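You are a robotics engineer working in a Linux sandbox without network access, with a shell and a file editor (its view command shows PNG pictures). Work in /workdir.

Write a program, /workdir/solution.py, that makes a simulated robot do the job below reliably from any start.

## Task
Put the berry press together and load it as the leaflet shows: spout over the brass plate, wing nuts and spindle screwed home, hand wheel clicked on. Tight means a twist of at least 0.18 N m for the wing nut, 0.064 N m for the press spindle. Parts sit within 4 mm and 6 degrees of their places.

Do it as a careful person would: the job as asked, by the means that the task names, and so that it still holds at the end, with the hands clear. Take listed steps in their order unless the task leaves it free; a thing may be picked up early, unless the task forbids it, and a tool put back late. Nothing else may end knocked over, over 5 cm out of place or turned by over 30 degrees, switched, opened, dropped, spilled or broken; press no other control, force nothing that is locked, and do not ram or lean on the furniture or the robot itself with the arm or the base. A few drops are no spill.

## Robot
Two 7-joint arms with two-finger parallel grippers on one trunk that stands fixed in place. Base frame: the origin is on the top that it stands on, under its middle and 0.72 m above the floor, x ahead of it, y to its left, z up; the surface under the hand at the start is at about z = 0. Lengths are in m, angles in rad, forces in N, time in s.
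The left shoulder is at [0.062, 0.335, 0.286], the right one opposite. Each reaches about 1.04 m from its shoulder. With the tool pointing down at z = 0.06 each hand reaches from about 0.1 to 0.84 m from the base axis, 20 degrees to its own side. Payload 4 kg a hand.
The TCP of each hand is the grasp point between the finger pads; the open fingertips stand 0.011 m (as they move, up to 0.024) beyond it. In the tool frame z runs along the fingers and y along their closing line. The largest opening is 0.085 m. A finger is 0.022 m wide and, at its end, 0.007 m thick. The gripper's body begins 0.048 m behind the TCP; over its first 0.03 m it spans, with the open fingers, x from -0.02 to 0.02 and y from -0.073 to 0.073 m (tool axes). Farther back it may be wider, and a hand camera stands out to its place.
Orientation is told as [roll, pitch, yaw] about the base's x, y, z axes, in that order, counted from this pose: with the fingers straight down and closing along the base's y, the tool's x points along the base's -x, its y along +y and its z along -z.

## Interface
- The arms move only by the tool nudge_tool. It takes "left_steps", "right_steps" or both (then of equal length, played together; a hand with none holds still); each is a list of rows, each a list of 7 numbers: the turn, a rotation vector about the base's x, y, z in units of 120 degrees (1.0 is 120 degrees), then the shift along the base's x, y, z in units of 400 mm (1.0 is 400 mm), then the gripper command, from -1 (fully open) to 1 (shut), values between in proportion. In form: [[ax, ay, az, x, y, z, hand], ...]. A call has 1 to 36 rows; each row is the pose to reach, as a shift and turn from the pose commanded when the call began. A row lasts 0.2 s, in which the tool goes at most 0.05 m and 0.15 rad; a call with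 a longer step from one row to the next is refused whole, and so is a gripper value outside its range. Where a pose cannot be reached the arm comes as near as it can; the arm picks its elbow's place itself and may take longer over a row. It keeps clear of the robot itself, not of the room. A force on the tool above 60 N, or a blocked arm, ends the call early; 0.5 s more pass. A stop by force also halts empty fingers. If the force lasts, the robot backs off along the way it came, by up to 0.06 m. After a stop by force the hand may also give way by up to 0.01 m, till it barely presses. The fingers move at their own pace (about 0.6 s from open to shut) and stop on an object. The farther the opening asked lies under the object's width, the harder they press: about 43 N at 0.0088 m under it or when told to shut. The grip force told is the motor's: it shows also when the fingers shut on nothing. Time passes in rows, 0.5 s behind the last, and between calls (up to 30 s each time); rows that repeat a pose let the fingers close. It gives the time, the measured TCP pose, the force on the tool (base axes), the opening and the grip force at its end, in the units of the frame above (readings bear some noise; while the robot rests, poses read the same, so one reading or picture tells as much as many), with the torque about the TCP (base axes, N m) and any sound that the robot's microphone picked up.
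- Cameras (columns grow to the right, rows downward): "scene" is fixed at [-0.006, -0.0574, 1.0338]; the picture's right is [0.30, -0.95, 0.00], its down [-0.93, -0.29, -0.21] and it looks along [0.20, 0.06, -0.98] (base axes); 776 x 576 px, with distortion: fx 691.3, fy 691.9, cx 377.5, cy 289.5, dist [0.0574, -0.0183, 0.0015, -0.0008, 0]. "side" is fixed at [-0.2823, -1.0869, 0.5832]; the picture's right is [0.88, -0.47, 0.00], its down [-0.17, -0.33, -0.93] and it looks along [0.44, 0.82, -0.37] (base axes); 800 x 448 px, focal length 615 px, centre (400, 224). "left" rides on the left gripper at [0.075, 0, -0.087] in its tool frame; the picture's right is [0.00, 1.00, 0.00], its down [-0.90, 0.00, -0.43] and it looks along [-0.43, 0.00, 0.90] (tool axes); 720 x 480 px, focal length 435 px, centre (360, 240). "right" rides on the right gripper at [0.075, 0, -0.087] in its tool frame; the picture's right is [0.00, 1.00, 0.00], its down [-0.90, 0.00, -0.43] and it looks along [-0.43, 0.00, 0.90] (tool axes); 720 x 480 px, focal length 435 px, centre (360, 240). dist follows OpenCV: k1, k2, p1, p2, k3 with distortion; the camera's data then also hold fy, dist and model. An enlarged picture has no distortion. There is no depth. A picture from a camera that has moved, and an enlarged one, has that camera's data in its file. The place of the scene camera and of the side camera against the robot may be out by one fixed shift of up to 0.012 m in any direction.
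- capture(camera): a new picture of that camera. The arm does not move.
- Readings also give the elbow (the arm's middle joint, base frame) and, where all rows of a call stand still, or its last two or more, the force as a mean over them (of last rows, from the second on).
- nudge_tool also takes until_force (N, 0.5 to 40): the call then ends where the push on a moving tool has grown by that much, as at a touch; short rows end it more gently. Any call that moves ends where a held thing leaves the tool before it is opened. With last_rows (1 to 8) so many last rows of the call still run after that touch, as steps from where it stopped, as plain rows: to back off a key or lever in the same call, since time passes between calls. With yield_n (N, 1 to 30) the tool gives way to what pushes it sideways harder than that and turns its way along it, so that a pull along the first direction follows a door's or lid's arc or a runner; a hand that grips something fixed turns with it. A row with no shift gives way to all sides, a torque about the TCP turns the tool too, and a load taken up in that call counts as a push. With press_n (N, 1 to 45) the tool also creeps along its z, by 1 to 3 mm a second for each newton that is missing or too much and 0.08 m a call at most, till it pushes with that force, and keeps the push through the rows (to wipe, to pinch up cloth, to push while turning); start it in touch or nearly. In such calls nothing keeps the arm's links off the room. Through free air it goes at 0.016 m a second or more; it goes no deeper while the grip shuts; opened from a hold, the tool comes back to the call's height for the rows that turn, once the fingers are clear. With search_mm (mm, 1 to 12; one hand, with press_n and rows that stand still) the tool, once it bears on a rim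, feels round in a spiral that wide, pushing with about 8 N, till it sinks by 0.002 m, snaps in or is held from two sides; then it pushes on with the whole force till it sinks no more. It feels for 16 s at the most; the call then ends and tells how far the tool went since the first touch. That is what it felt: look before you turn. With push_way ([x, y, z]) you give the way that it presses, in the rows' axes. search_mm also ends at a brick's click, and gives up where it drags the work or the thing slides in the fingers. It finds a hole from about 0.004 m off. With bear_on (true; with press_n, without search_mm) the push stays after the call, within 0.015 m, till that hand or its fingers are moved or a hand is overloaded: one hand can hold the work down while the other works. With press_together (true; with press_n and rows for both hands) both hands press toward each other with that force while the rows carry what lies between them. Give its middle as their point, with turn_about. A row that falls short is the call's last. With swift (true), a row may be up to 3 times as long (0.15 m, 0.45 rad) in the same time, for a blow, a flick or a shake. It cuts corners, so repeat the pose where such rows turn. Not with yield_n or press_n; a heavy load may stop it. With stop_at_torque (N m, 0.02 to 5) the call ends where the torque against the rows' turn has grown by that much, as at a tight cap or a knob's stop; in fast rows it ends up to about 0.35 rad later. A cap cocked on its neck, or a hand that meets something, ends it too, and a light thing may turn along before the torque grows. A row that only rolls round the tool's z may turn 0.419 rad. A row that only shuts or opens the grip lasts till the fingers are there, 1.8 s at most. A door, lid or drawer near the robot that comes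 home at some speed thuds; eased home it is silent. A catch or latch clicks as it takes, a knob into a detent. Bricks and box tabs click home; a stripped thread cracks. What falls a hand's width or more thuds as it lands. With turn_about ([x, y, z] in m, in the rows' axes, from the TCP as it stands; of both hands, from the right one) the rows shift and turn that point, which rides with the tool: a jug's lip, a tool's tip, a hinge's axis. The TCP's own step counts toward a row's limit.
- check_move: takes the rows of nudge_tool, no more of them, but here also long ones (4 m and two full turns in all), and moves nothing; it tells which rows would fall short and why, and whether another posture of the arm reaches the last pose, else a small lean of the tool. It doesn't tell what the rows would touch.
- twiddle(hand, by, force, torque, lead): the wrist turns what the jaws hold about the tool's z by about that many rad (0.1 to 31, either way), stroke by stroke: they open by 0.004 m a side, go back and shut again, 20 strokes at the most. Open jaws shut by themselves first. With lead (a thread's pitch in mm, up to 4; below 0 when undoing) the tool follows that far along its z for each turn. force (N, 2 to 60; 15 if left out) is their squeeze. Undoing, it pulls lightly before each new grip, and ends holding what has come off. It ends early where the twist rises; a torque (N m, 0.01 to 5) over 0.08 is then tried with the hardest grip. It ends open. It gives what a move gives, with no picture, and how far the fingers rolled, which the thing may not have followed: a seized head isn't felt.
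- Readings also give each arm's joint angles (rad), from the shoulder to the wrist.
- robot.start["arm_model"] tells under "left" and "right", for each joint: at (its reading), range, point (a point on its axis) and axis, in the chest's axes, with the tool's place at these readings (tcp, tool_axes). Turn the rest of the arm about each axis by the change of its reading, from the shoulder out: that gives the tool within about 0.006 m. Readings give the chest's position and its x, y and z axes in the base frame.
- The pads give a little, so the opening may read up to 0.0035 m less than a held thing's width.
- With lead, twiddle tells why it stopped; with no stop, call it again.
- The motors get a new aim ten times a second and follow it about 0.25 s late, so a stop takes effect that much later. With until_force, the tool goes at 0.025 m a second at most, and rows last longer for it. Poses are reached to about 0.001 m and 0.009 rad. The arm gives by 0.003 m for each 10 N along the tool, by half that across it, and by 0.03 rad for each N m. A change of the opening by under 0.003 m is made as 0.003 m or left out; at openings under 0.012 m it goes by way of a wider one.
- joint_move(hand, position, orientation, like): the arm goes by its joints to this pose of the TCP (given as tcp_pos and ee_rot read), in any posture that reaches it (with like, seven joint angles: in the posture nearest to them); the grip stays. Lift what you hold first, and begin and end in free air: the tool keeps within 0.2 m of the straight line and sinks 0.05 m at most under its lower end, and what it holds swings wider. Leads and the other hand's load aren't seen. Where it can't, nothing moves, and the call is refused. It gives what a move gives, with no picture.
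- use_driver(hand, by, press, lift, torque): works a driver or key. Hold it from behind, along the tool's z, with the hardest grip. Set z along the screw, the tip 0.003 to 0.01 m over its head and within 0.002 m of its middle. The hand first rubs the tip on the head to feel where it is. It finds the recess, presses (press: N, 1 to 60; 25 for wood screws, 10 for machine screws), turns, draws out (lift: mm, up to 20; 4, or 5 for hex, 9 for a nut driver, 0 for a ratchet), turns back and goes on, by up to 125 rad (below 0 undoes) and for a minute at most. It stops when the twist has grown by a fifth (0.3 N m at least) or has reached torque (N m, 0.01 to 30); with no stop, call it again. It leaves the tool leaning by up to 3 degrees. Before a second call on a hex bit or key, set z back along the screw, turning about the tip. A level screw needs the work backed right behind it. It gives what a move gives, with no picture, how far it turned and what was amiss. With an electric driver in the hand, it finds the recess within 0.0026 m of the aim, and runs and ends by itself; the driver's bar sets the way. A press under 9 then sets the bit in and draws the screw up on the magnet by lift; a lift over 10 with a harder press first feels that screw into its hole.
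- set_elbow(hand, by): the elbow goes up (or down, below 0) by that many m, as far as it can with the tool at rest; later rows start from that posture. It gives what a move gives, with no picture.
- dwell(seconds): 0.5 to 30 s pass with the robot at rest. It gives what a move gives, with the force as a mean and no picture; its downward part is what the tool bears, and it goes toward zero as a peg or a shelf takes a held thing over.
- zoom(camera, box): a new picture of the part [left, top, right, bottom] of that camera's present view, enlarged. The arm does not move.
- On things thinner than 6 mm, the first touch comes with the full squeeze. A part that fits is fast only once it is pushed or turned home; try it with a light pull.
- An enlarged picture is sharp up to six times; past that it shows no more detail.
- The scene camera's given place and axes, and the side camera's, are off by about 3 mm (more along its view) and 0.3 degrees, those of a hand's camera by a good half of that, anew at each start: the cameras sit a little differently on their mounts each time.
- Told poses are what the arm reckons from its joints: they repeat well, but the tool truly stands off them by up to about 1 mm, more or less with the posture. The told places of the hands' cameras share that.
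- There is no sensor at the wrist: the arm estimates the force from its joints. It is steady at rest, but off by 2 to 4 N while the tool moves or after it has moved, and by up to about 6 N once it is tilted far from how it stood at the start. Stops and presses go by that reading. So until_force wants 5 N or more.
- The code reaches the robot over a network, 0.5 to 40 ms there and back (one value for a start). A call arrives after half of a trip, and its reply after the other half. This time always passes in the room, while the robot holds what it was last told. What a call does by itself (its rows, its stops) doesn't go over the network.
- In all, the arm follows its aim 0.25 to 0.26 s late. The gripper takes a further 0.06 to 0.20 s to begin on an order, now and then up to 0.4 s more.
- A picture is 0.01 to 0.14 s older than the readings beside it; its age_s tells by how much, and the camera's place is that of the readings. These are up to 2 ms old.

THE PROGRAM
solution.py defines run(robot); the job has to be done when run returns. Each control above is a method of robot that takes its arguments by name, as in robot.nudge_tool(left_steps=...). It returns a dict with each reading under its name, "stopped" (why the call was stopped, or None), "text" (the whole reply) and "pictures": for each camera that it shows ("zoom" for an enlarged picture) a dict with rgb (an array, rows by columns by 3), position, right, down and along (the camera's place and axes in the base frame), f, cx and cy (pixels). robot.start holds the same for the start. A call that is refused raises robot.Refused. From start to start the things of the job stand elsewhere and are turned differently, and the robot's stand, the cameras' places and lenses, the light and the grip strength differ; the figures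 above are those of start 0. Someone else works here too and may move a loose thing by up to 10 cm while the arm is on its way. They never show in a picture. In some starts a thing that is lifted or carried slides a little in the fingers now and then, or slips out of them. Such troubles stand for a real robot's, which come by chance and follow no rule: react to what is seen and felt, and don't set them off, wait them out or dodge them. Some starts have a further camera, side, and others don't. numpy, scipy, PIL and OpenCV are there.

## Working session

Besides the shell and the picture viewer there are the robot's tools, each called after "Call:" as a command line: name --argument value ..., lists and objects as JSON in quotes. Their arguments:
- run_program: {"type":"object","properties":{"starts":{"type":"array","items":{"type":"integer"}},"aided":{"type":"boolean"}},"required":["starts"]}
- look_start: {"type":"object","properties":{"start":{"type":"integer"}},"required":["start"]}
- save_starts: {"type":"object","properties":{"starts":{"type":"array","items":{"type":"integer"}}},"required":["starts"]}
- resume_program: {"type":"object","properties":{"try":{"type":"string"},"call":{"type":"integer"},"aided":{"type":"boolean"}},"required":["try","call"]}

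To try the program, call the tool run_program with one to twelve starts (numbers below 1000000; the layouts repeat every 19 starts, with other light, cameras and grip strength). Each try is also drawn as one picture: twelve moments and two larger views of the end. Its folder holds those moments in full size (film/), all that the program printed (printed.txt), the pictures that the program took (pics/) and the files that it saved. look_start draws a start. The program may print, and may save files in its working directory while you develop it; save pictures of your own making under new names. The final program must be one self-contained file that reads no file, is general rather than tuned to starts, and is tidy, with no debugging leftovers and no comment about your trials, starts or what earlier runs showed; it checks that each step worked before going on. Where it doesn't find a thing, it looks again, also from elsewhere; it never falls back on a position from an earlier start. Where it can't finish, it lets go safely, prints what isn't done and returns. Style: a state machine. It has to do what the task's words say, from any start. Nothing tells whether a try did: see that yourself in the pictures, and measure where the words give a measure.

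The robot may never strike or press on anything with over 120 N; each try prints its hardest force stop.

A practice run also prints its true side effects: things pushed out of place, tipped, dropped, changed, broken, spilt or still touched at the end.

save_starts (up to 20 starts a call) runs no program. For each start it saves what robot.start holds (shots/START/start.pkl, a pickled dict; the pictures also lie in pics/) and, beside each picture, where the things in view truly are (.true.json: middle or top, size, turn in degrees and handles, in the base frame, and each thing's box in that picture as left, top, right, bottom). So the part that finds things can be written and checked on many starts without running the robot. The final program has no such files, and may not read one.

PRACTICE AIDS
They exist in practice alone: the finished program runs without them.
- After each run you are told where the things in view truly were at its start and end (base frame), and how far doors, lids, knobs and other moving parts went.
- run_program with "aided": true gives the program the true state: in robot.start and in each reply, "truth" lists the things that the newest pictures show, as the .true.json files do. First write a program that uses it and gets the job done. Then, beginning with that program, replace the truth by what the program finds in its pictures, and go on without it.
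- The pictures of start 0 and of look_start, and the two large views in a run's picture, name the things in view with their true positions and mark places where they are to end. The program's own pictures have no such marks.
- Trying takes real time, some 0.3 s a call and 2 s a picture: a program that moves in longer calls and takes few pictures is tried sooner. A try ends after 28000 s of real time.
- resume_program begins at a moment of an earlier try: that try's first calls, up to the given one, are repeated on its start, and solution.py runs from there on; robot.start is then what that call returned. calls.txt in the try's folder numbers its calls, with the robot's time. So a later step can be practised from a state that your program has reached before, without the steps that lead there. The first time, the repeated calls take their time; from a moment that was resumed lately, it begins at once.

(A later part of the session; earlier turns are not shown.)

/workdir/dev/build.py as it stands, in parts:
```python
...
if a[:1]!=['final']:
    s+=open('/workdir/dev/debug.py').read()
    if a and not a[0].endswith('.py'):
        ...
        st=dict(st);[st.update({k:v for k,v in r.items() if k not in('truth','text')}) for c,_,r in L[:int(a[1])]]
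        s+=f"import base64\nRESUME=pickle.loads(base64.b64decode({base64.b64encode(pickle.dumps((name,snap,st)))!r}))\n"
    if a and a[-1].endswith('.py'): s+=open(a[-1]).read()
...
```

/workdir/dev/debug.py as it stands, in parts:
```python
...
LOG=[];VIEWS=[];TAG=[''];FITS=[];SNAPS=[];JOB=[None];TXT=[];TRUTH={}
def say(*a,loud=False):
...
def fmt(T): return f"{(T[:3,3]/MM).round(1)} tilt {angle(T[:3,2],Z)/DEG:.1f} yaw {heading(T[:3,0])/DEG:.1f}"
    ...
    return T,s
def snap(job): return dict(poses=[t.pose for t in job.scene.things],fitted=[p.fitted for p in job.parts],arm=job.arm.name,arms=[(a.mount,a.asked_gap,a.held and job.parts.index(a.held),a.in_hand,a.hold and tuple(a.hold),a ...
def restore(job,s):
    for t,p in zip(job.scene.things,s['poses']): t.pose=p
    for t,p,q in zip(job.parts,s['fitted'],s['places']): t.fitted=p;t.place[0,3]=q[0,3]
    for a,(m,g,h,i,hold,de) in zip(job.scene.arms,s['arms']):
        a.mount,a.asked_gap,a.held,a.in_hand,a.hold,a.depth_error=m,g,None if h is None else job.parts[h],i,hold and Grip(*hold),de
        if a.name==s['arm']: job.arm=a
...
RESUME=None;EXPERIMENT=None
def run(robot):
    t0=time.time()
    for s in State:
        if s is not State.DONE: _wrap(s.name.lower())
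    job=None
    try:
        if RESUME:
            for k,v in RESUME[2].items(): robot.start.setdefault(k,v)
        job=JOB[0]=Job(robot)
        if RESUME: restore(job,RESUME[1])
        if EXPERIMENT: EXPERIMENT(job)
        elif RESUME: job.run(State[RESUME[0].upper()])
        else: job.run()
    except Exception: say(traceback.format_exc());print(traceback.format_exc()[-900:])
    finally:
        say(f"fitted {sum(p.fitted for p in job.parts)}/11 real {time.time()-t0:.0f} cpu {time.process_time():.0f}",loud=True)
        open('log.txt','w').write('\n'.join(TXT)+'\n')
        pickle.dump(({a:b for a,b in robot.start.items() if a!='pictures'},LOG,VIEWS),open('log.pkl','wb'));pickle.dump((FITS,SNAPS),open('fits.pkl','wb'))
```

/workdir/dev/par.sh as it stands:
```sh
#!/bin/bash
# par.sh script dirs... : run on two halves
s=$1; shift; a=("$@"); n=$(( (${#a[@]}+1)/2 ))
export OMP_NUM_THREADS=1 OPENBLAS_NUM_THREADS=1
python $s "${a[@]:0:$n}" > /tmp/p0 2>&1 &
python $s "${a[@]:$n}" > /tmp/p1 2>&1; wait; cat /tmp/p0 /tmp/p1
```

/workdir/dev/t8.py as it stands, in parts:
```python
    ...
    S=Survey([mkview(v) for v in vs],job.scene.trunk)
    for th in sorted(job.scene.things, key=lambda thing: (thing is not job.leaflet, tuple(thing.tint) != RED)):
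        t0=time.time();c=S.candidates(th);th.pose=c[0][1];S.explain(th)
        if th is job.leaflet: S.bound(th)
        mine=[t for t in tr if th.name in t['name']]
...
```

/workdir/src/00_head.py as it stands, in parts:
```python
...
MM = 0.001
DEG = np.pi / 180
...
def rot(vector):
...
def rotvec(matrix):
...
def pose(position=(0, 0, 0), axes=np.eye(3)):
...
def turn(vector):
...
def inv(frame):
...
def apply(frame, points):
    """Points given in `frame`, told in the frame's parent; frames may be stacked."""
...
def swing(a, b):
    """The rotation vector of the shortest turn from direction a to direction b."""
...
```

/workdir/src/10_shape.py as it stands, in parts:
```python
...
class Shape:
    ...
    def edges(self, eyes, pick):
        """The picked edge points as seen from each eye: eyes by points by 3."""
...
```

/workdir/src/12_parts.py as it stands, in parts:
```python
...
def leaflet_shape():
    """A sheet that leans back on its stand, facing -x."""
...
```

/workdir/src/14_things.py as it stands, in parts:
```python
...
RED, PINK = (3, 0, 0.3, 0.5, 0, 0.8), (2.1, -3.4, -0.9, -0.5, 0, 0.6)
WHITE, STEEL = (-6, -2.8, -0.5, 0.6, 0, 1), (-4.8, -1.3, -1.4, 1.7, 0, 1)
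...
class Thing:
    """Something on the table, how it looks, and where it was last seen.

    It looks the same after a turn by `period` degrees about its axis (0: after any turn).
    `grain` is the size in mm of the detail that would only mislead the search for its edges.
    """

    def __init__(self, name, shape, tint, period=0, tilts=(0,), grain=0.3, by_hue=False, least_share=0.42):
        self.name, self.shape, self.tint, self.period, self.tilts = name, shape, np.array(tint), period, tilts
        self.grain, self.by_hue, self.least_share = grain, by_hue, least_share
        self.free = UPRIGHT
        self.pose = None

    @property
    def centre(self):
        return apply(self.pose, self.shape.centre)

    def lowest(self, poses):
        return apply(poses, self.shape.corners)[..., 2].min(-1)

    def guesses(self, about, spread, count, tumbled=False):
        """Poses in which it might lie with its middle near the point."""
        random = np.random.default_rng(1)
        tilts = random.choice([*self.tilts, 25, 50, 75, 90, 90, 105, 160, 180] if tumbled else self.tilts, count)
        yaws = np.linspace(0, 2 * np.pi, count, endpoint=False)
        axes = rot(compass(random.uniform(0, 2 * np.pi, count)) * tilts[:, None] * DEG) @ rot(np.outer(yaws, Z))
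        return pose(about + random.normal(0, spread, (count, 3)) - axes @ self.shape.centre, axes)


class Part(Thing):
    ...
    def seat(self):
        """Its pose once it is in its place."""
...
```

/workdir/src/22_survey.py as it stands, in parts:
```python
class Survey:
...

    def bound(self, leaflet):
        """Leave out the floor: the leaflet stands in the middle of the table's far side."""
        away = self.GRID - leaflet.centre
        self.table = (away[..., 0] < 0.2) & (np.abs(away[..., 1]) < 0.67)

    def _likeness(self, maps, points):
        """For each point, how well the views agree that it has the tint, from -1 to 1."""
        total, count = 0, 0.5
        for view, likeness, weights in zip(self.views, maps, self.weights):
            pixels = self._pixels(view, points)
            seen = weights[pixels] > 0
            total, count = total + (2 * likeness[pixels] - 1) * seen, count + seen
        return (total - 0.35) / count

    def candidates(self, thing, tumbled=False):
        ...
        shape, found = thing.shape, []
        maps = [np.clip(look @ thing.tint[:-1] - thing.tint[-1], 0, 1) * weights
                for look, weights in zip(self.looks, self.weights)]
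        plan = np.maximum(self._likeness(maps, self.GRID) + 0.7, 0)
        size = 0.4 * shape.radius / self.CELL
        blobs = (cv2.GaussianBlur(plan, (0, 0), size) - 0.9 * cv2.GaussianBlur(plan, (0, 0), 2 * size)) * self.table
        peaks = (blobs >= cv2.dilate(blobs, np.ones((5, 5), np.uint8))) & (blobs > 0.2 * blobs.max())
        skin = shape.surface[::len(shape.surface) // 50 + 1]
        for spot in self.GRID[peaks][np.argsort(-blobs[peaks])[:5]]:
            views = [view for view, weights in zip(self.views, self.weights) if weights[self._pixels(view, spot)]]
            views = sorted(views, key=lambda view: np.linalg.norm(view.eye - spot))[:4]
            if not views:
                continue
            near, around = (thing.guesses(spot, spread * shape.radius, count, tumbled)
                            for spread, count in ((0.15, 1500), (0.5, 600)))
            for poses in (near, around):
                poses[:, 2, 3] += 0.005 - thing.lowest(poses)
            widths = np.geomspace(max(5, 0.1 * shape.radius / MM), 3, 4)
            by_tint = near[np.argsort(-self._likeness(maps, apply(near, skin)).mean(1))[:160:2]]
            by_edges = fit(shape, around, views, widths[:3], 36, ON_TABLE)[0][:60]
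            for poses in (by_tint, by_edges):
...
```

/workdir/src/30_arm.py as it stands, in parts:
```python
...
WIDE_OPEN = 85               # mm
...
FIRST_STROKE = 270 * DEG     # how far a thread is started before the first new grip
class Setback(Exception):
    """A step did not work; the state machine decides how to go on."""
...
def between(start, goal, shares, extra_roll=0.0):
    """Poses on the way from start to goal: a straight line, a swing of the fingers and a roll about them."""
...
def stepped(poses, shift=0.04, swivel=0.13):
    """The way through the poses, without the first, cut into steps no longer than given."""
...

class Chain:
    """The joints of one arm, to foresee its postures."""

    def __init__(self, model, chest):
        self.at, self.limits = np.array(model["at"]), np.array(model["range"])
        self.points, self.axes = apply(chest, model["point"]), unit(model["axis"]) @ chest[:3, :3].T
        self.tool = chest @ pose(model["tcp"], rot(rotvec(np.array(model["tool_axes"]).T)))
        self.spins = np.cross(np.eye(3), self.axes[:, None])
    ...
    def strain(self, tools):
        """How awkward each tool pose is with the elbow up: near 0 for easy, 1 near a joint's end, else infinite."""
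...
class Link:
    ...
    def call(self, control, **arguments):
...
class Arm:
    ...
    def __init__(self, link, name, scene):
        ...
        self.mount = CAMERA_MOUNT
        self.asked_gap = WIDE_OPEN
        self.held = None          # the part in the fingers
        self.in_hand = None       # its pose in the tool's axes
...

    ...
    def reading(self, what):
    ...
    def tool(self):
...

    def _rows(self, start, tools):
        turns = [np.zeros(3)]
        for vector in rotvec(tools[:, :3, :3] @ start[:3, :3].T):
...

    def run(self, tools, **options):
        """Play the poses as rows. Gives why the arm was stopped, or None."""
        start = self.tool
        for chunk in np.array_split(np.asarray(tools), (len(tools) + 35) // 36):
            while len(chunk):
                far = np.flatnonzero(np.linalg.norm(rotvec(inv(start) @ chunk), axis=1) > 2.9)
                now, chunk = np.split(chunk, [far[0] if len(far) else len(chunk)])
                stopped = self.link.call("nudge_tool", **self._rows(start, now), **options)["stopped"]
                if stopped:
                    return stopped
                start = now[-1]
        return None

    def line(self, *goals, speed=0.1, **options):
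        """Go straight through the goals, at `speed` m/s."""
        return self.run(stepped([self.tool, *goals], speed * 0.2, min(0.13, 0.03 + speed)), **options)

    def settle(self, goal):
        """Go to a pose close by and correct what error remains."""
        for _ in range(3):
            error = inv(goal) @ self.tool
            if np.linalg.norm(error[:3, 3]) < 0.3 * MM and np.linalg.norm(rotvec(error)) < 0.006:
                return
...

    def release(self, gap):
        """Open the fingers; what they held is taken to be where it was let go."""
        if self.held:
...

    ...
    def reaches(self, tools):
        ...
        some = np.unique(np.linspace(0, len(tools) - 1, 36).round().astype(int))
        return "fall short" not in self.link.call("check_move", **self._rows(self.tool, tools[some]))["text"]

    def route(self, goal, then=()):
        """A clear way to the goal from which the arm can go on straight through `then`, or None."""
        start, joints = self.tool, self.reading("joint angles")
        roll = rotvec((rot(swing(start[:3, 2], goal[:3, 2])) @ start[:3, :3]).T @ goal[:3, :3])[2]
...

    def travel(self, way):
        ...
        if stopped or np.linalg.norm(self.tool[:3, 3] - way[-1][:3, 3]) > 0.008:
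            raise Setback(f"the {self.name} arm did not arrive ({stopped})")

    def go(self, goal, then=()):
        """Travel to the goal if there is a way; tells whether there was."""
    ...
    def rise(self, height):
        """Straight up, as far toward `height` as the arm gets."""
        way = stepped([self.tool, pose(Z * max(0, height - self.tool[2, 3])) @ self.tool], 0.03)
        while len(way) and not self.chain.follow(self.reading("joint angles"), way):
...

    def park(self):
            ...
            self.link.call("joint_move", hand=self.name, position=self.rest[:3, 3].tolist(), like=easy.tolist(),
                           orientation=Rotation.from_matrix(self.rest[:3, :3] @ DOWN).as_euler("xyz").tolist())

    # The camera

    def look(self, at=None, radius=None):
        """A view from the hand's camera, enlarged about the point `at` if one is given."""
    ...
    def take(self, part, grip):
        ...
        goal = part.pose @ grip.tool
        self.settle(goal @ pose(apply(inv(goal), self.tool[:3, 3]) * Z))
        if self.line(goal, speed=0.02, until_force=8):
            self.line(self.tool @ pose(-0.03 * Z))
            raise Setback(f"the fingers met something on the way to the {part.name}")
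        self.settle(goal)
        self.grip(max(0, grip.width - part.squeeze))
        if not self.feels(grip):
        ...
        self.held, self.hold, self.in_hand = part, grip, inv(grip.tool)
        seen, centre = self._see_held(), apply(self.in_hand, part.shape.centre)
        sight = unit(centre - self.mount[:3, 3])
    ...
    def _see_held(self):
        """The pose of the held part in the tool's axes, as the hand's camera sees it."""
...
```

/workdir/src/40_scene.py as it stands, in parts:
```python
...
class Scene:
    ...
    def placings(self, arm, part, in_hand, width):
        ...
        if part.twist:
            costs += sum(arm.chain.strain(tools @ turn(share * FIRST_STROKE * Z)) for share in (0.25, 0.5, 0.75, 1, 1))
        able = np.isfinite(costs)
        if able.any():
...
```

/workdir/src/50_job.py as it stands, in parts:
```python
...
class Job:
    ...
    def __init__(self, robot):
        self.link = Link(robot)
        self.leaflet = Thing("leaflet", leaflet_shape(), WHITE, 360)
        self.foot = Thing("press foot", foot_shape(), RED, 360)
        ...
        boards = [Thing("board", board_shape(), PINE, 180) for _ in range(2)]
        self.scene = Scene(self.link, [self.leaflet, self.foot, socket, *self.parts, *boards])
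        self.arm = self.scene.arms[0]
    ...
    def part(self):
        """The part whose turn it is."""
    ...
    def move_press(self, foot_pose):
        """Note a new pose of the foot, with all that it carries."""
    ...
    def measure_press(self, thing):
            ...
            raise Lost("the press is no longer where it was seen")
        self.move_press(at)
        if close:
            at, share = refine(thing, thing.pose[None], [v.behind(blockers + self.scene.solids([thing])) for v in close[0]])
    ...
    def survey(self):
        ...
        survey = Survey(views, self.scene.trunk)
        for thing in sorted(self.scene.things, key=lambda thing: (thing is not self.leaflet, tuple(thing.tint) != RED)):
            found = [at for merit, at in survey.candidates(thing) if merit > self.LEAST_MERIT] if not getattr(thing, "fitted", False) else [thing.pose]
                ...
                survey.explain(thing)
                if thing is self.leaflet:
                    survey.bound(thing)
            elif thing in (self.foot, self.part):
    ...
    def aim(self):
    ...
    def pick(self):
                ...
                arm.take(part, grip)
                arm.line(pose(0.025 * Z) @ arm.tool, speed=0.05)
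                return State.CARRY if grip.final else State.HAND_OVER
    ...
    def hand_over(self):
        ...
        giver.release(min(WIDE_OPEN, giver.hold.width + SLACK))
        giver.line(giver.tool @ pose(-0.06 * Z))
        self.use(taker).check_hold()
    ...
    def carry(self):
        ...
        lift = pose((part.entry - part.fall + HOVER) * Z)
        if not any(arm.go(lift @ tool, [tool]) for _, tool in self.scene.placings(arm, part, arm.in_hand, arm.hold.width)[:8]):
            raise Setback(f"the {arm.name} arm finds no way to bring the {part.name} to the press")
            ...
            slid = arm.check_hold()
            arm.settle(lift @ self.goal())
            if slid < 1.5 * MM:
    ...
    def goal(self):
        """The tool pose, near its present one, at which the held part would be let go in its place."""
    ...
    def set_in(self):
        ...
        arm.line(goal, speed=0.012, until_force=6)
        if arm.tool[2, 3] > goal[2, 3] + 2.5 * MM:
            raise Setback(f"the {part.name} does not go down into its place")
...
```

View /workdir/view/a.png

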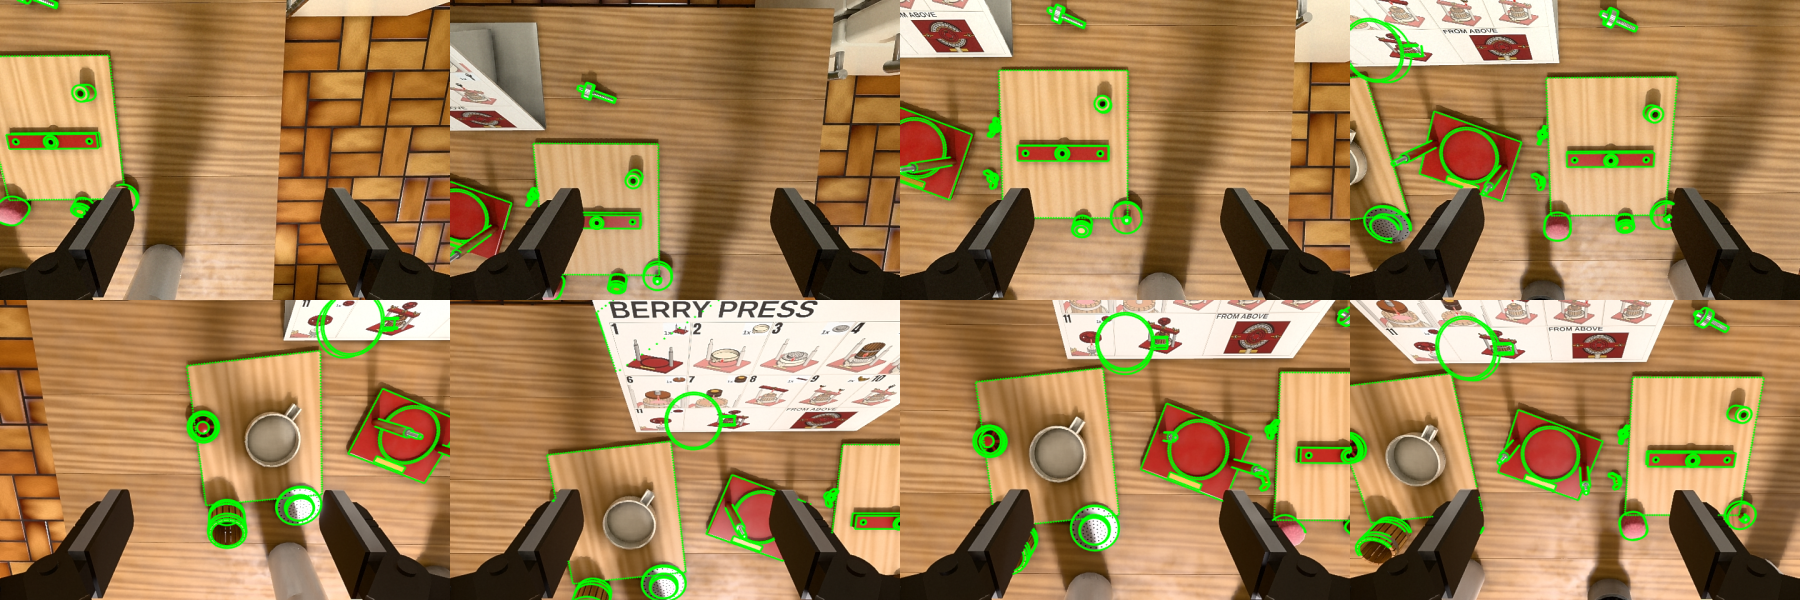

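```bash
cd /workdir && python - <<'EOF'
p='src/22_survey.py';s=open(p).read()
a=s.index('    def bound(');b=s.index('    def _likeness')
s=s[:a]+'''    def bound(self, about, width):
        """Search only within `width` to either side of a point, which leaves out the floor."""
        self.table = np.abs(self.GRID[..., 1] - about[1]) < width

'''+s[b:]
s=s.replace('''        for spot in self.GRID[peaks][np.argsort(-blobs[peaks])[:5]]:
''','''        for rank, spot in enumerate(self.GRID[peaks][np.argsort(-blobs[peaks])[:14]]):
            if any(merit > max(0.33, 0.75 - 0.07 * rank) for merit, _ in found):
                break
''')
s=s.replace('''np.linalg.norm(view.eye - spot))[:4]
''','''np.linalg.norm(view.eye - spot))[:4]
            views = self.views if shape.radius > 0.2 else views
''')
open(p,'w').write(s)
p='src/14_things.py';s=open(p).read()
s=s.replace('''    `grain` is the size''','''    It stands within `askew` degrees of facing the robot. `grain` is the size''').replace("grain=0.3, by_hue=False, least_share=0.42):","askew=180, grain=0.3, by_hue=False,\n                 least_share=0.42):")
s=s.replace("self.grain, self.by_hue, self.least_share = grain, by_hue, least_share","self.askew, self.grain, self.by_hue, self.least_share = askew, grain, by_hue, least_share")
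s=s.replace("yaws = np.linspace(0, 2 * np.pi, count, endpoint=False)","yaws = np.linspace(-self.askew, self.askew, count, endpoint=False) * DEG")
s=s.replace('''It stands within `askew` degrees of facing the robot. `grain` is the size in mm of the detail that would only mislead the search for its edges.''','''It stands within `askew` degrees of facing the robot.
    `grain` is the size in mm of the detail that would only mislead the search for its edges.''')
open(p,'w').write(s)
p='src/50_job.py';s=open(p).read()
s=s.replace('Thing("leaflet", leaflet_shape(), WHITE, 360)','Thing("leaflet", leaflet_shape(), WHITE, 360, askew=25)')
s=s.replace("[self.leaflet, self.foot, socket,","[self.foot, self.leaflet, socket,")
s=s.replace("key=lambda thing: (thing is not self.leaflet, tuple(thing.tint) != RED))","key=lambda thing: thing is not self.leaflet and tuple(thing.tint) != RED)")
s=s.replace('''                if thing is self.leaflet:
                    survey.bound(thing)''','''                if thing is self.foot:
                    survey.bound(thing.centre, 0.56)''')
s=s.replace("        self.move_press(at)\n","        self.move_press(pose(-at[2, 3] * Z) @ at)\n")
open(p,'w').write(s)
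p='dev/t8.py';s=open(p).read()
s=s.replace("(thing is not job.leaflet, tuple(thing.tint) != RED)","thing is not job.leaflet and tuple(thing.tint) != RED").replace("if th is job.leaflet: S.bound(th)","if th is job.foot: S.bound(th.centre,.56)")
open(p,'w').write(s)
EOF
cd dev;  ./par.sh t8.py ../runs/006* ../runs/007* ../runs/010_start{7,8} ../runs/012_start{0,7}
```

```text
press foot           merit 0.61-0.88 false 0.07 ratio 0.12 t 1.8
leaflet              merit 0.58-1.19 false 0.42 ratio 0.71 t 2.5
press yoke           merit 0.83-1.13 false 0.14 ratio 0.16 t 2.1
hand wheel           merit 0.87-1.06 false 0.18 ratio 0.19 t 1.2
socket               merit 0.45-0.76 false 0.26 ratio 0.49 t 3.1
juice pan            merit 0.72-1.05 false 0.25 ratio 0.24 t 2.0
strainer plate       merit 0.74-1.12 false 0.00 ratio 0.00 t 1.0
slatted cage         merit 0.40-0.59 false 0.15 ratio 0.37 t 3.8
berry pouch          merit 0.88-0.95 false 0.00 ratio 0.00 t 2.2 
    BAD 007_start29 0.89 [-0.  1. -2.] 19 0 
    BAD 007_start30 0.88 [-1. -0. -2.] 16 0
press plate          merit 0.41-0.72 false 0.20 ratio 0.39 t 3.0
thrust block         merit 0.49-0.83 false 0.31 ratio 0.63 t 3.4
wing nut             merit 0.33-0.52 false 0.18 ratio 0.40 t 1.8 
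    BAD /006_start0 0.41 [-0. -0. -1.] 13 -4 
    BAD /006_start7 0.48 [-2. -0. -2.] 12 -0
press spindle        merit 0.58-0.69 false 0.33 ratio 0.53 t 3.7
board                merit 0.59-1.06 false 0.00 ratio 0.00 t 1.1
press foot           merit 0.73-0.95 false 0.00 ratio 0.00 t 1.3
leaflet              merit 0.82-1.19 false 0.00 ratio 0.00 t 2.2
press yoke           merit 0.75-1.09 false 0.19 ratio 0.20 t 2.0
hand wheel           merit 0.81-1.06 false 0.00 ratio 0.00 t 1.0
socket               merit 0.56-0.75 false 0.16 ratio 0.27 t 2.2
juice pan            merit 0.74-0.99 false 0.23 ratio 0.25 t 2.2
strainer plate       merit 0.91-1.15 false 0.00 ratio 0.00 t 1.1
slatted cage         merit 0.31-0.52 false 0.10 ratio 0.27 t 5.0
berry pouch          merit 0.83-1.14 false 0.00 ratio 0.00 t 2.5
press plate          merit 0.52-0.83 false 0.26 ratio 0.50 t 2.3
thrust block         merit 0.45-0.78 false 0.33 ratio 0.68 t 3.8
wing nut             merit 0.34-0.57 false 0.00 ratio 0.00 t 1.7 
    BAD 007_start35 0.40 [ 0.  1. -1.] 17 -2 
    BAD /010_start7 0.49 [-2. -1. -2.] 17 -6 
    BAD /010_start8 0.40 [-1. -1.  2.] 16 7 
    BAD /012_start0 0.45 [-1.  0.  1.] 14 -4
press spindle        merit 0.46-0.74 false 0.27 ratio 0.60 t 3.5
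board                merit 0.64-0.97 false 0.00 ratio 0.00 t 1.2
```

```bash
cd /workdir && python - <<'EOF'
p='src/30_arm.py';s=open(p).read()
a=s.index('    def run(self, tools');b=s.index('    def release(')
s=s[:a]+'''    def run(self, tools, **options):
        """Play the poses as rows. Gives why the arm was stopped, or None."""
        for chunk in np.array_split(np.asarray(tools), (len(tools) + 35) // 36):
            while len(chunk):
                far = np.flatnonzero(np.linalg.norm(rotvec(inv(self.aim) @ chunk), axis=1) > 2.9)
                now, chunk = np.split(chunk, [far[0] if len(far) else len(chunk)])
                stopped = self.link.call("nudge_tool", **self._rows(now), **options)["stopped"]
                astray = stopped or "press_n" in options or np.abs(self.tool - now[-1])[:3, 3].max() > 4 * MM
                self.aim = self.tool if astray else now[-1]
                if stopped:
                    return stopped
        return None

    def line(self, *goals, speed=0.1, **options):
        """Go straight through the goals, at `speed` m/s."""
        return self.run(stepped([self.aim, *goals], speed * 0.2, min(0.13, 0.03 + speed)), **options)

    def grip(self, gap):
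        self.asked_gap = gap
        self.run([self.aim])

'''+s[b:]
s=s.replace('''    def _rows(self, start, tools):
        turns = [np.zeros(3)]''','''    def _rows(self, tools):
        start, turns = self.aim, [np.zeros(3)]''')
s=s.replace("self._rows(self.tool, tools[some])","self._rows(tools[some])")
s=s.replace('''        self.asked_gap = WIDE_OPEN
        self.held = None ''','''        self.aim = self.tool      # the pose that the arm is told to hold
        self.asked_gap = WIDE_OPEN
        self.held = None ''')
s=s.replace('start, joints = self.tool, self.reading("joint angles")','start, joints = self.aim, self.reading("joint angles")')
s=s.replace('''            raise Setback(f"the {self.name} arm did not arrive ({stopped})")
''','''            raise Setback(f"the {self.name} arm did not arrive ({stopped})")
        self.aim = between(self.aim, self.tool, [0.25])[0]
''')
s=s.replace("way = stepped([self.tool, pose(Z * max(0, height - self.tool[2, 3])) @ self.tool], 0.03)","way = stepped([self.aim, pose(Z * max(0, height - self.aim[2, 3])) @ self.aim], 0.03)")
s=s.replace('''.as_euler("xyz").tolist())
''','''.as_euler("xyz").tolist())
            self.aim = self.tool
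''')
s=s.replace("self.settle(goal @ pose(apply(inv(goal), self.tool[:3, 3]) * Z))\n        if self.line(goal,","if self.line(goal @ pose(apply(inv(goal), self.aim[:3, 3]) * Z), goal,")
s=s.replace("        self.settle(goal)\n","")
s=s.replace("self.line(self.tool @","self.line(self.aim @")
s=s.replace("seen, centre = self._see_held(), apply(self.in_hand, part.shape.centre)","seen, centre = self._see_held(), apply(inv(self.tool), part.centre)")
open(p,'w').write(s)
p='src/50_job.py';s=open(p).read()
s=s.replace("Z) @ arm.tool","Z) @ arm.aim").replace("giver.line(giver.tool @","giver.line(giver.aim @").replace("arm.settle(lift @ self.goal())","arm.line(lift @ self.goal(), speed=0.05)").replace("goal[2, 3] + 2.5 * MM","goal[2, 3] + 3.5 * MM")
open(p,'w').write(s)
EOF
cat > dev/x1.py <<'EOF'
def st(job,tag=''):
    a=job.arm;r=job.link.readings;p=job.part
    tr=[t for t in r.get('truth') or [] if t['name']==p.name]
    t=min(tr,key=lambda t:np.linalg.norm(t['centre']-a.tool[:3,3])) if tr else {}
    ft=[t for t in r.get('truth') or [] if t['name']=='press foot']
    say(tag,f"t{r['time']:.0f}",((a.tool[:3,3]-p.seat[:3,3])/MM).round(1),f"q7 {a.reading('joint angles')[6]:.2f} F",a.reading('force'),'M',a.reading('torque').round(2),f"gap {a.gap:.1f}",t.get('centre'),t.get('yaw'),t.get('tilt'),ft and ft[0]['yaw'],str(r['stopped'])[:60],loud=True)
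def roll(a,by,step=0.2,dz=0,**o):
    n=int(abs(by)/step)+1
    return a.run([a.aim@pose(dz*s*Z,rot(by*s*Z)) for s in np.arange(1,n+1)/n],**o)
EOF
cat dev/x1.py > dev/x.py; cat >> dev/x.py <<'EOF'
def EXPERIMENT(job):
    a=job.arm;p=job.part;a.look();st(job,'start')
    roll(a,.3);st(job,'dir')
    roll(a,-.3)
    g=job.goal();a.line(pose(.02*Z)@g);a.line(g,speed=.008,until_force=5);st(job,'touch');say(fmt(a.tool@a.in_hand),loud=True)
    a.look(apply(a.tool@a.in_hand,(0,0,0)),.03)
    for k in range(6):
        roll(a,np.pi/4,press_n=4);st(job,k)
    a.look(apply(a.tool@a.in_hand,(0,0,0)),.03)
    a.release(46);st(job,'open');a.look(p.centre,.03)
    r=job.link.call('twiddle',hand=a.name,by=6.28,lead=2.5);print(r['text'][-600:]);a.aim=a.tool;a.look(p.centre,.03);st(job,'tw')
EOF
python dev/build.py runs/012_start8 345 dev/x.py
```

```text
resume 345 screw
```

Call:
resume_program --try "012_start8" --call 345 --aided true

```text
start 8: the program ran to its end; ended at 441 s after 18 calls; force stops 0; side effects: none; picture: runs/013_start8/film.png
truly, at the start (base frame, m): press foot middle [0.252, 0.048, 0.07], turned 42.0 degrees; juice pan middle [0.422, 0.278, 0.022], turned -11.0 degrees; strainer plate middle [0.209, 0.266, 0.017], turned -120.0 degrees; slatted cage middle [0.245, 0.462, 0.04], turned -139.0 degrees; berry pouch middle [0.28, -0.181, 0.028], turned -85.0 degrees; press plate middle [0.183, -0.2, 0.012], turned 102.0 degrees; thrust block middle [0.258, -0.353, 0.011], turned -23.0 degrees; press yoke middle [0.316, -0.272, 0.019], turned 156.0 degrees; wing nut middle [0.474, -0.11, 0.02], turned -76.0 degrees; wing nut middle [0.373, -0.119, 0.02], turned 102.0 degrees; press spindle middle [0.498, -0.174, 0.019],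 turned -27.0 degrees; hand wheel middle [0.361, 0.457, 0.019], turned -95.0 degrees; berry press leaflet middle [0.624, 0.119, 0.133], turned -90.0 degrees; right berry press parts board middle [0.357, -0.195, 0.019], turned -90.0 degrees; left berry press parts board middle [0.339, 0.361, 0.005], turned -93.0 degrees
truly, at the end (base frame, m): press foot middle [0.252, 0.048, 0.07], turned 42.0 degrees; juice pan middle [0.256, 0.043, 0.026], turned 42.0 degrees; strainer plate middle [0.247, 0.052, 0.025], turned -127.0 degrees; slatted cage middle [0.247, 0.052, 0.052], turned 83.0 degrees; berry pouch middle [0.248, 0.052, 0.05], turned -64.0 degrees; press plate middle [0.247, 0.052, 0.08], turned 97.0 degrees; thrust block middle [0.247, 0.052, 0.089], turned 53.0 degrees; press yoke middle [0.247, 0.053, 0.121], turned -139.0 degrees; wing nut middle [0.528, 0.057, 0.008], turned -77.0 degrees; wing nut middle [0.373, -0.119, 0.02], turned 102.0 degrees; press spindle middle [0.497, -0.177, 0.019], turned -63.0 degrees; hand wheel middle [0.361, 0.457, 0.019], turned -95.0 degrees; berry press leaflet middle [0.695, 0.119, 0.133], turned -82.0 degrees; left berry press parts board middle [0.339, 0.361, 0.005], turned -93.0 degrees; right berry press parts board middle [0.357, -0.195, 0.019], turned -90.0 degrees
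start t417 [-504.2 -107.2   54.1] q7 -0.47 F [ 0.   0.3 -1.4] M [-0.03 -0.07 -0.05] gap 16.0 [0.196, 0.007, 0.16] 57.0 1 42.0 None
dir t418 [-504.6 -107.6   54. ] q7 -0.72 F [-0.4  0.1 -1.5] M [-0.03 -0.29 -0.1 ] gap 16.0 [0.195, 0.007, 0.16] 40.0 2 42.0 None
touch t428 [-61.5 -15.6  46.8] q7 0.35 F [-1.5  0.  -0.9] M [-0.08 -0.44  0.09] gap 16.0 [0.639, 0.099, 0.153] 57.0 2 42.0 None
[638.4  98.6 142.4] tilt 0.9 yaw 56.8
0 t429 [-60.6 -15.7  37. ] q7 -0.46 F [-2.5 -0.5 -0.7] M [-0.1  -0.47 -0.04] gap 16.0 [0.64, 0.098, 0.144] 12.0 3 42.0 None
1 t431 [-61.7 -15.3  26.1] q7 -1.24 F [-1.9  0.3 -1. ] M [-0.13 -0.45  0.05] gap 16.0 [0.639, 0.098, 0.133] -33.0 3 42.0 None
2 t433 [-60.9 -15.9  17.2] q7 -2.02 F [-0.9 -0.7  0.5] M [ 0.03 -0.17 -0.03] gap 16.0 [0.639, 0.097, 0.124] -78.0 3 42.0 None
3 t434 [-60.7 -15.4   9.5] q7 -2.79 F [-0.5  0.8 -0.4] M [-0.09 -0.18 -0.14] gap 16.0 [0.639, 0.098, 0.116] -123.0 2 42.0 None
4 t436 [-61.  -14.6   4.2] q7 -3.08 F [-1.3  0.6 -3. ] M [-0.03 -0.25 -0.15] gap 16.0 [0.638, 0.099, 0.11] -149.0 1 42.0 None
5 t437 [-60.9 -14.7   4. ] q7 -3.08 F [-1.3 -1.2 -1.9] M [ 0.17 -0.39 -0.11] gap 16.0 [0.638, 0.099, 0.11] -149.0 1 42.0 None
open t438 [-61.2 -14.4   4.2] q7 -3.05 F [-1.  -0.8 -1.2] M [ 0.18 -0.21 -0.22] gap 45.6 [0.528, 0.057, 0.008] -77.0 90 42.0 None
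-0.75, 0.229, -0.506, 1.396, 0.112, 1.543, -0.099]
left_elbow: [0.123, 0.397, 0.6962]
right_tcp_pos: [0.6381, 0.0985, 0.1286]
right_ee_rot: [0.016, -0.037, 0.536]
right_force: [-1.0, -1.8, -0.8]
right_mean force: [-1.03, -1.74, -0.68]
right_torque: [0.14, -0.31, -0.12]
right_finger_gap: 0.0
right_gripper_force: 30.7
right_joint angles: [0.791, 1.267, 1.11, 0.386, -1.056, 1.653, -3.053]
right_elbow: [0.35, -0.0501, 0.406]
chest position: [-0.0, 0.0, 0.2858]
chest axes: [[1.0, 0.0, 0.0], [0.0, 1.0, 0.0], [0.0, 0.0, 1.0]]
fingers rolled: 0.0
strokes: 0
stopped: the jaws are shut, and hold nothing
tw t440 [-61.  -14.6   3.3] q7 -3.05 F [-1.  -1.8 -0.8] M [ 0.14 -0.31 -0.12] gap 0.0 [0.528, 0.057, 0.008] -77.0 90 42.0 the jaws are shut, and hold nothing
fitted 7/11 real 32 cpu 1
```

```bash
cd /workdir && python - <<'EOF'
p='dev/debug.py';s=open(p).read()
s=s.replace("def snap(job): return dict(","def snap(job): return dict(v=2,")
s=s.replace("    for t,p in zip(job.scene.things,s['poses']): t.pose=p\n","    for t,p in zip(job.scene.things,s['poses'] if 'v' in s else s['poses'][1::-1]+s['poses'][2:]): t.pose=p\n")
open(p,'w').write(s)
p='src/40_scene.py';s=open(p).read()
s=s.replace('''            costs += sum(arm.chain.strain(tools @ turn(share * FIRST_STROKE * Z)) for share in (0.25, 0.5, 0.75, 1, 1))
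''','''            costs += 2 * arm.chain.strain(tools[:, None] @ stroke(FIRST_STROKE)).max(1)
''')
open(p,'w').write(s)
p='src/30_arm.py';s=open(p).read()
s=s.replace('''class Chain:''','''def stroke(by, step=0.3):
    """Turns about the fingers, up to the angle `by`; above zero they screw a thread in."""
    return turn(np.outer(np.linspace(0, by, int(abs(by) / step) + 2)[1:], Z))


class Chain:''')
open(p,'w').write(s)
p='src/50_job.py';s=open(p).read()
s=s.replace('''        if not any(arm.go(lift @ tool, [tool]) for _, tool in self.scene.placings(arm, part, arm.in_hand, arm.hold.width)[:8]):''','''        onward = [pose(), *stroke(FIRST_STROKE)] if part.twist else [pose()]
        placings = self.scene.placings(arm, part, arm.in_hand, arm.hold.width)[:8]
        if not any(arm.go(lift @ tool, tool @ onward) for _, tool in placings):''')
open(p,'w').write(s)
EOF
cat dev/x1.py > dev/x.py; cat >> dev/x.py <<'EOF'
def EXPERIMENT(job):
    a=job.arm;p=job.part;a.look();st(job,'start')
    job.carry()
    g=job.goal();a.line(pose(.02*Z)@g);a.line(g,speed=.008,until_force=5);st(job,'touch');say(fmt(a.tool@a.in_hand),loud=True)
    a.look(apply(a.tool@a.in_hand,(0,0,0)),.03)
    for k in range(6):
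        roll(a,np.pi/4,press_n=4);st(job,k)
    a.look(apply(a.tool@a.in_hand,(0,0,0)),.03)
    a.release(46);st(job,'open');a.look(p.centre,.03)
    r=job.link.call('twiddle',hand=a.name,by=6.28,lead=2.5);print(r['text'][-100:]);a.aim=a.tool;a.look(p.centre,.03);st(job,'tw')
EOF
python dev/build.py runs/012_start8 345 dev/x.py
```

```text
resume 345 screw
```

Call:
resume_program --try "012_start8" --call 345 --aided true

```text
start 8: the program ran to its end; ended at 472 s after 19 calls; force stops 0; side effects: none; picture: runs/014_start8/film.png
truly, at the start (base frame, m): press foot middle [0.252, 0.048, 0.07], turned 42.0 degrees; juice pan middle [0.422, 0.278, 0.022], turned -11.0 degrees; strainer plate middle [0.209, 0.266, 0.017], turned -120.0 degrees; slatted cage middle [0.245, 0.462, 0.04], turned -139.0 degrees; berry pouch middle [0.28, -0.181, 0.028], turned -85.0 degrees; press plate middle [0.183, -0.2, 0.012], turned 102.0 degrees; thrust block middle [0.258, -0.353, 0.011], turned -23.0 degrees; press yoke middle [0.316, -0.272, 0.019], turned 156.0 degrees; wing nut middle [0.474, -0.11, 0.02], turned -76.0 degrees; wing nut middle [0.373, -0.119, 0.02], turned 102.0 degrees; press spindle middle [0.498, -0.174, 0.019], turned -27.0 degrees; hand wheel middle [0.361, 0.457, 0.019], turned -95.0 degrees; berry press leaflet middle [0.624, 0.119, 0.133], turned -90.0 degrees; right berry press parts board middle [0.357, -0.195, 0.019], turned -90.0 degrees; left berry press parts board middle [0.339, 0.361, 0.005], turned -93.0 degrees
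truly, at the end (base frame, m): press foot middle [0.252, 0.048, 0.07], turned 42.0 degrees; juice pan middle [0.256, 0.043, 0.026], turned 42.0 degrees; strainer plate middle [0.247, 0.052, 0.025], turned -127.0 degrees; slatted cage middle [0.247, 0.052, 0.052], turned 83.0 degrees; berry pouch middle [0.248, 0.052, 0.05], turned -64.0 degrees; press plate middle [0.247, 0.052, 0.08], turned 97.0 degrees; thrust block middle [0.247, 0.052, 0.089], turned 53.0 degrees; press yoke middle [0.247, 0.053, 0.121], turned -139.0 degrees; wing nut middle [0.196, 0.007, 0.14], turned -86.0 degrees; wing nut middle [0.373, -0.119, 0.02], turned 102.0 degrees; press spindle middle [0.497, -0.177, 0.019], turned -63.0 degrees; hand wheel middle [0.361, 0.457, 0.019], turned -95.0 degrees; right berry press parts board middle [0.357, -0.195, 0.019], turned -90.0 degrees; left berry press parts board middle [0.339, 0.361, 0.005], turned -93.0 degrees; berry press leaflet middle [0.624, 0.119, 0.133], turned -90.0 degrees
start t417 [-0.3 -0.3 54.6] q7 -0.47 F [ 0.   0.3 -1.4] M [-0.03 -0.07 -0.05] gap 16.0 [0.196, 0.007, 0.16] 57.0 1 42.0 None
touch t428 [ 1.4  0.8 35.2] q7 1.65 F [ 1.8  1.  -1. ] M [ 0.1  -0.38 -0.05] gap 16.0 [0.196, 0.007, 0.141] -153.0 0 42.0 stopped in row 12 (right hand): the force on the tool change
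[195.8   6.5 130.3] tilt 0.2 yaw -153.2
0 t430 [ 1.5  0.6 35.2] q7 1.04 F [1.5 1.4 2.5] M [ 0.08 -0.29 -0.06] gap 16.0 [0.196, 0.007, 0.141] 162.0 0 42.0 None
1 t432 [ 1.2  0.2 34.9] q7 0.43 F [ 0.9 -1.3  4.8] M [0.12 0.01 0.16] gap 16.0 [0.196, 0.007, 0.141] 118.0 0 42.0 None
2 t434 [ 0.4 -0.1 34.6] q7 -0.21 F [0.3 0.2 3. ] M [-0.15 -0.2   0.09] gap 16.0 [0.196, 0.007, 0.141] 73.0 0 42.0 None
3 t435 [ 0.1  0.2 34.4] q7 -0.88 F [-0.2  0.3  2. ] M [-0.06 -0.1   0.17] gap 16.0 [0.196, 0.007, 0.14] 28.0 0 42.0 None
4 t437 [ 0.3  0.7 34.1] q7 -1.57 F [-2.  -0.3  4.2] M [ 0.19 -0.02  0.  ] gap 16.0 [0.196, 0.007, 0.14] -17.0 0 42.0 None
5 t439 [ 0.6  0.9 33.9] q7 -2.25 F [-0.6  1.7  2.7] M [ 0.15 -0.29 -0.09] gap 16.0 [0.196, 0.007, 0.14] -61.0 0 42.0 None
open t440 [ 0.6  0.8 33.8] q7 -2.26 F [ 0.2  0.1 -1.5] M [-0.01 -0.16 -0.02] gap 45.9 [0.196, 0.007, 0.14] -61.0 0 42.0 None
58]
chest axes: [[1.0, 0.0, 0.0], [0.0, 1.0, 0.0], [0.0, 0.0, 1.0]]
fingers rolled: 6.283
strokes: 3
tw t472 [ 1.   0.4 32.8] q7 -2.11 F [-1.1 -0.2 -0.9] M [-0.07 -0.27 -0.16] gap 24.9 [0.196, 0.007, 0.14] -86.0 0 42.0 None
fitted 7/11 real 110 cpu 1
```

```bash
cd /workdir && python dev/mont.py view/a.png 4 0.6 $(ls runs/014_start8/pics/*.png | tail -4)
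cat dev/x1.py > dev/x.py; cat >> dev/x.py <<'EOF'
def EXPERIMENT(job):
    a=job.arm;p=job.part;a.look()
    job.carry()
    g=job.goal();a.line(pose(.02*Z)@g);a.line(g,speed=.008,until_force=5);st(job,'touch')
    seat=p.seat
    def centred(T): return pose([*seat[:2,3],T[2,3]],rot(swing(T[:3,2],-Z))@T[:3,:3])
    roll(a,1.5*np.pi,press_n=3);st(job,'first')
    for k in range(12):
        a.release(46);m=a.reading('torque')[2]
        a.line(centred(a.aim))
        roll(a,-np.pi,.4);a.grip(7);m0=a.reading('torque')[2]
        s=roll(a,np.pi,.14,dz=.00075,stop_at_torque=.3);a.look(p.centre,.03);st(job,f'{k} {m:.2f} {m0:.2f}')
        if s: print(s);break
    job.link.call('dwell',seconds=1);st(job,'dwell')
    a.release(46);st(job,'open');a.look(p.centre,.03);st(job,'open')
EOF
python dev/build.py runs/012_start8 345 dev/x.py
```

```text
resume 345 screw
```

View /workdir/view/a.png

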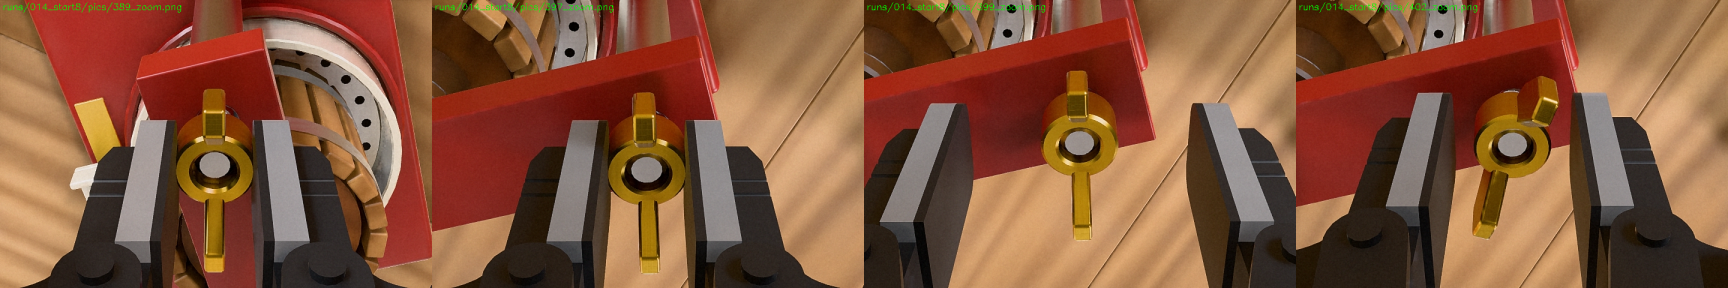

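Call:
resume_program --try "012_start8" --call 345 --aided true

```text
start 8: the program ran to its end; ended at 578 s after 99 calls; force stops 0; side effects: none; picture: runs/015_start8/film.png
truly, at the start (base frame, m): press foot middle [0.252, 0.048, 0.07], turned 42.0 degrees; juice pan middle [0.422, 0.278, 0.022], turned -11.0 degrees; strainer plate middle [0.209, 0.266, 0.017], turned -120.0 degrees; slatted cage middle [0.245, 0.462, 0.04], turned -139.0 degrees; berry pouch middle [0.28, -0.181, 0.028], turned -85.0 degrees; press plate middle [0.183, -0.2, 0.012], turned 102.0 degrees; thrust block middle [0.258, -0.353, 0.011], turned -23.0 degrees; press yoke middle [0.316, -0.272, 0.019], turned 156.0 degrees; wing nut middle [0.474, -0.11, 0.02], turned -76.0 degrees; wing nut middle [0.373, -0.119, 0.02], turned 102.0 degrees; press spindle middle [0.498, -0.174, 0.019], turned -27.0 degrees; hand wheel middle [0.361, 0.457, 0.019], turned -95.0 degrees; berry press leaflet middle [0.624, 0.119, 0.133], turned -90.0 degrees; right berry press parts board middle [0.357, -0.195, 0.019], turned -90.0 degrees; left berry press parts board middle [0.339, 0.361, 0.005], turned -93.0 degrees
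truly, at the end (base frame, m): press foot middle [0.252, 0.048, 0.07], turned 42.0 degrees; juice pan middle [0.256, 0.043, 0.026], turned 42.0 degrees; strainer plate middle [0.247, 0.052, 0.025], turned -127.0 degrees; slatted cage middle [0.247, 0.052, 0.052], turned 83.0 degrees; berry pouch middle [0.248, 0.052, 0.05], turned -64.0 degrees; press plate middle [0.247, 0.052, 0.08], turned 97.0 degrees; thrust block middle [0.247, 0.052, 0.089], turned 53.0 degrees; press yoke middle [0.247, 0.053, 0.121], turned -139.0 degrees; wing nut middle [0.196, 0.007, 0.134], turned -58.0 degrees; wing nut middle [0.373, -0.119, 0.02], turned 102.0 degrees; press spindle middle [0.497, -0.177, 0.019], turned -63.0 degrees; hand wheel middle [0.361, 0.457, 0.019], turned -95.0 degrees; right berry press parts board middle [0.357, -0.195, 0.019], turned -90.0 degrees; left berry press parts board middle [0.339, 0.361, 0.005], turned -93.0 degrees; berry press leaflet middle [0.624, 0.119, 0.133], turned -90.0 degrees
touch t428 [ 1.3  1.  35.3] q7 1.65 F [ 1.4  0.3 -0.9] M [ 0.14 -0.33 -0.02] gap 16.0 [0.196, 0.007, 0.141] -153.0 0 42.0 stopped in row 11 (right hand): the force on the tool change
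first t436 [ 0.5  0.8 33.9] q7 -2.27 F [-3.9 -0.5  1.5] M [-0.05 -0.16 -0.12] gap 16.0 [0.196, 0.007, 0.14] -62.0 0 42.0 None
0 -0.14 0.07 t449 [ 0.4  0.7 31.8] q7 -2.85 F [-4.7  1.3 -1.1] M [ 0.01 -0.33  0.05] gap 16.0 [0.196, 0.007, 0.139] 120.0 0 42.0 None
1 0.10 -0.01 t461 [ 0.1  0.9 30.9] q7 -2.92 F [-4.2  1.3 -1.8] M [-0.09 -0.28  0.1 ] gap 16.0 [0.196, 0.007, 0.139] -59.0 0 42.0 None
2 0.04 -0.04 t475 [ 0.2  1.  30.6] q7 -2.95 F [-2.6  1.8 -0.7] M [ 0.05 -0.07  0.08] gap 16.0 [0.196, 0.007, 0.138] 124.0 0 42.0 None
3 0.08 0.02 t488 [ 1.  -0.5 29.6] q7 -2.98 F [-1.9 -1.7 -0.6] M [-0.18  0.09 -0.1 ] gap 14.8 [0.196, 0.007, 0.138] -42.0 0 42.0 None
4 -0.12 0.07 t500 [ 0.2  0.9 28.9] q7 -2.95 F [-1.8  1.5 -0.8] M [-0.06 -0.13  0.04] gap 14.8 [0.196, 0.007, 0.137] 139.0 0 42.0 None
5 -0.06 -0.01 t513 [ 0.3  0.9 28.1] q7 -2.98 F [-4.5  0.6 -0.9] M [ 0.06 -0.26  0.06] gap 14.8 [0.196, 0.007, 0.136] -40.0 0 42.0 None
6 0.07 0.04 t525 [ 0.3  0.8 27.1] q7 -2.94 F [-3.2 -0.9 -1.1] M [ 0.31 -0.2  -0.01] gap 14.8 [0.196, 0.007, 0.136] 140.0 0 42.0 None
7 -0.02 -0.06 t540 [ 0.4  0.7 26.4] q7 -2.97 F [-2.2  0.6 -0.4] M [-0.03 -0.04 -0.11] gap 14.8 [0.196, 0.007, 0.135] -40.0 0 42.0 None
8 -0.02 0.01 t553 [ 0.2  0.5 25.9] q7 -2.98 F [-4.1  1.  -1.5] M [-0.11 -0.25  0.13] gap 14.8 [0.196, 0.007, 0.135] 140.0 0 42.0 None
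9 0.05 -0.06 t567 [ 0.5  0.6 25.3] q7 -2.95 F [-2.9 -0.9  1.6] M [0.15 0.08 0.  ] gap 14.8 [0.196, 0.007, 0.134] -40.0 0 42.0 None
10 -0.01 -0.23 t576 [ 0.7  0.  24.5] q7 -0.67 F [-1.3 -0.1 -1.5] M [-0.09 -0.43  0.08] gap 14.8 [0.196, 0.007, 0.134] -58.0 0 42.0 stopped in row 3 (right hand): the torque grew by the amount
stopped in row 3 (right hand): the torque grew by the amount asked; the commanded pose is now the measured one
dwell t577 [ 0.7  0.  24.5] q7 -0.67 F [-1.1 -0.4 -1.5] M [-0.04 -0.44  0.08] gap 14.8 [0.196, 0.007, 0.134] -58.0 0 42.0 None
open t578 [ 0.6  0.  24.4] q7 -0.67 F [-0.9  0.  -1.6] M [-0.08 -0.42  0.09] gap 45.9 [0.196, 0.007, 0.134] -58.0 0 42.0 None
open t578 [ 0.6  0.  24.4] q7 -0.67 F [-0.9  0.  -1.6] M [-0.08 -0.42  0.09] gap 45.9 [0.196, 0.007, 0.134] -58.0 0 42.0 None
fitted 7/11 real 299 cpu 2
```

```bash
cd /workdir && python - <<'EOF'
p='dev/debug.py';s=open(p).read()
s=s.replace("            for k,v in RESUME[2].items(): robot.start.setdefault(k,v)\n","            for k,v in RESUME[2].items(): robot.start.setdefault(k,v)\n            LOG.extend([('old',{},{})]*RESUME[3])\n")
open(p,'w').write(s)
p='dev/build.py';s=open(p).read()
s=s.replace("(name,snap,st)","(name,snap,st,int(a[1]))")
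open(p,'w').write(s)
EOF
tail -1 runs/015_start8/calls.txt
cat dev/x1.py > dev/x.py; cat >> dev/x.py <<'EOF'
def EXPERIMENT(job):
    a=job.arm;p=job.part;a.held=None;p.pose=p.seat;a.asked_gap=46
    roll(a,-np.pi,.4)
    for k in range(22):
        a.grip(6);m0=a.reading('torque')[2]
        roll(a,.199,.1);r=job.link.readings;m1=a.reading('torque')[2];g=a.gap
        snd=[l for l in r['text'].split('\n') if 'sound' in l or 'heard' in l]
        a.grip(19);m2=a.reading('torque')[2]
        r=job.link.readings
        say(k,f"{m0:.2f} {m1:.2f} {m2:.2f} d {m1-m2:.3f} gap {g:.1f}",[(t['yaw'],t['centre'][2]) for t in r['truth'] if t['name'] in('press foot','wing nut','press yoke') and t['centre'][2]>.05],snd,loud=True)
EOF
python dev/build.py runs/015_start8 444 dev/x.py
```

```text
444 578.2 s zoom
resume 1 carry
```

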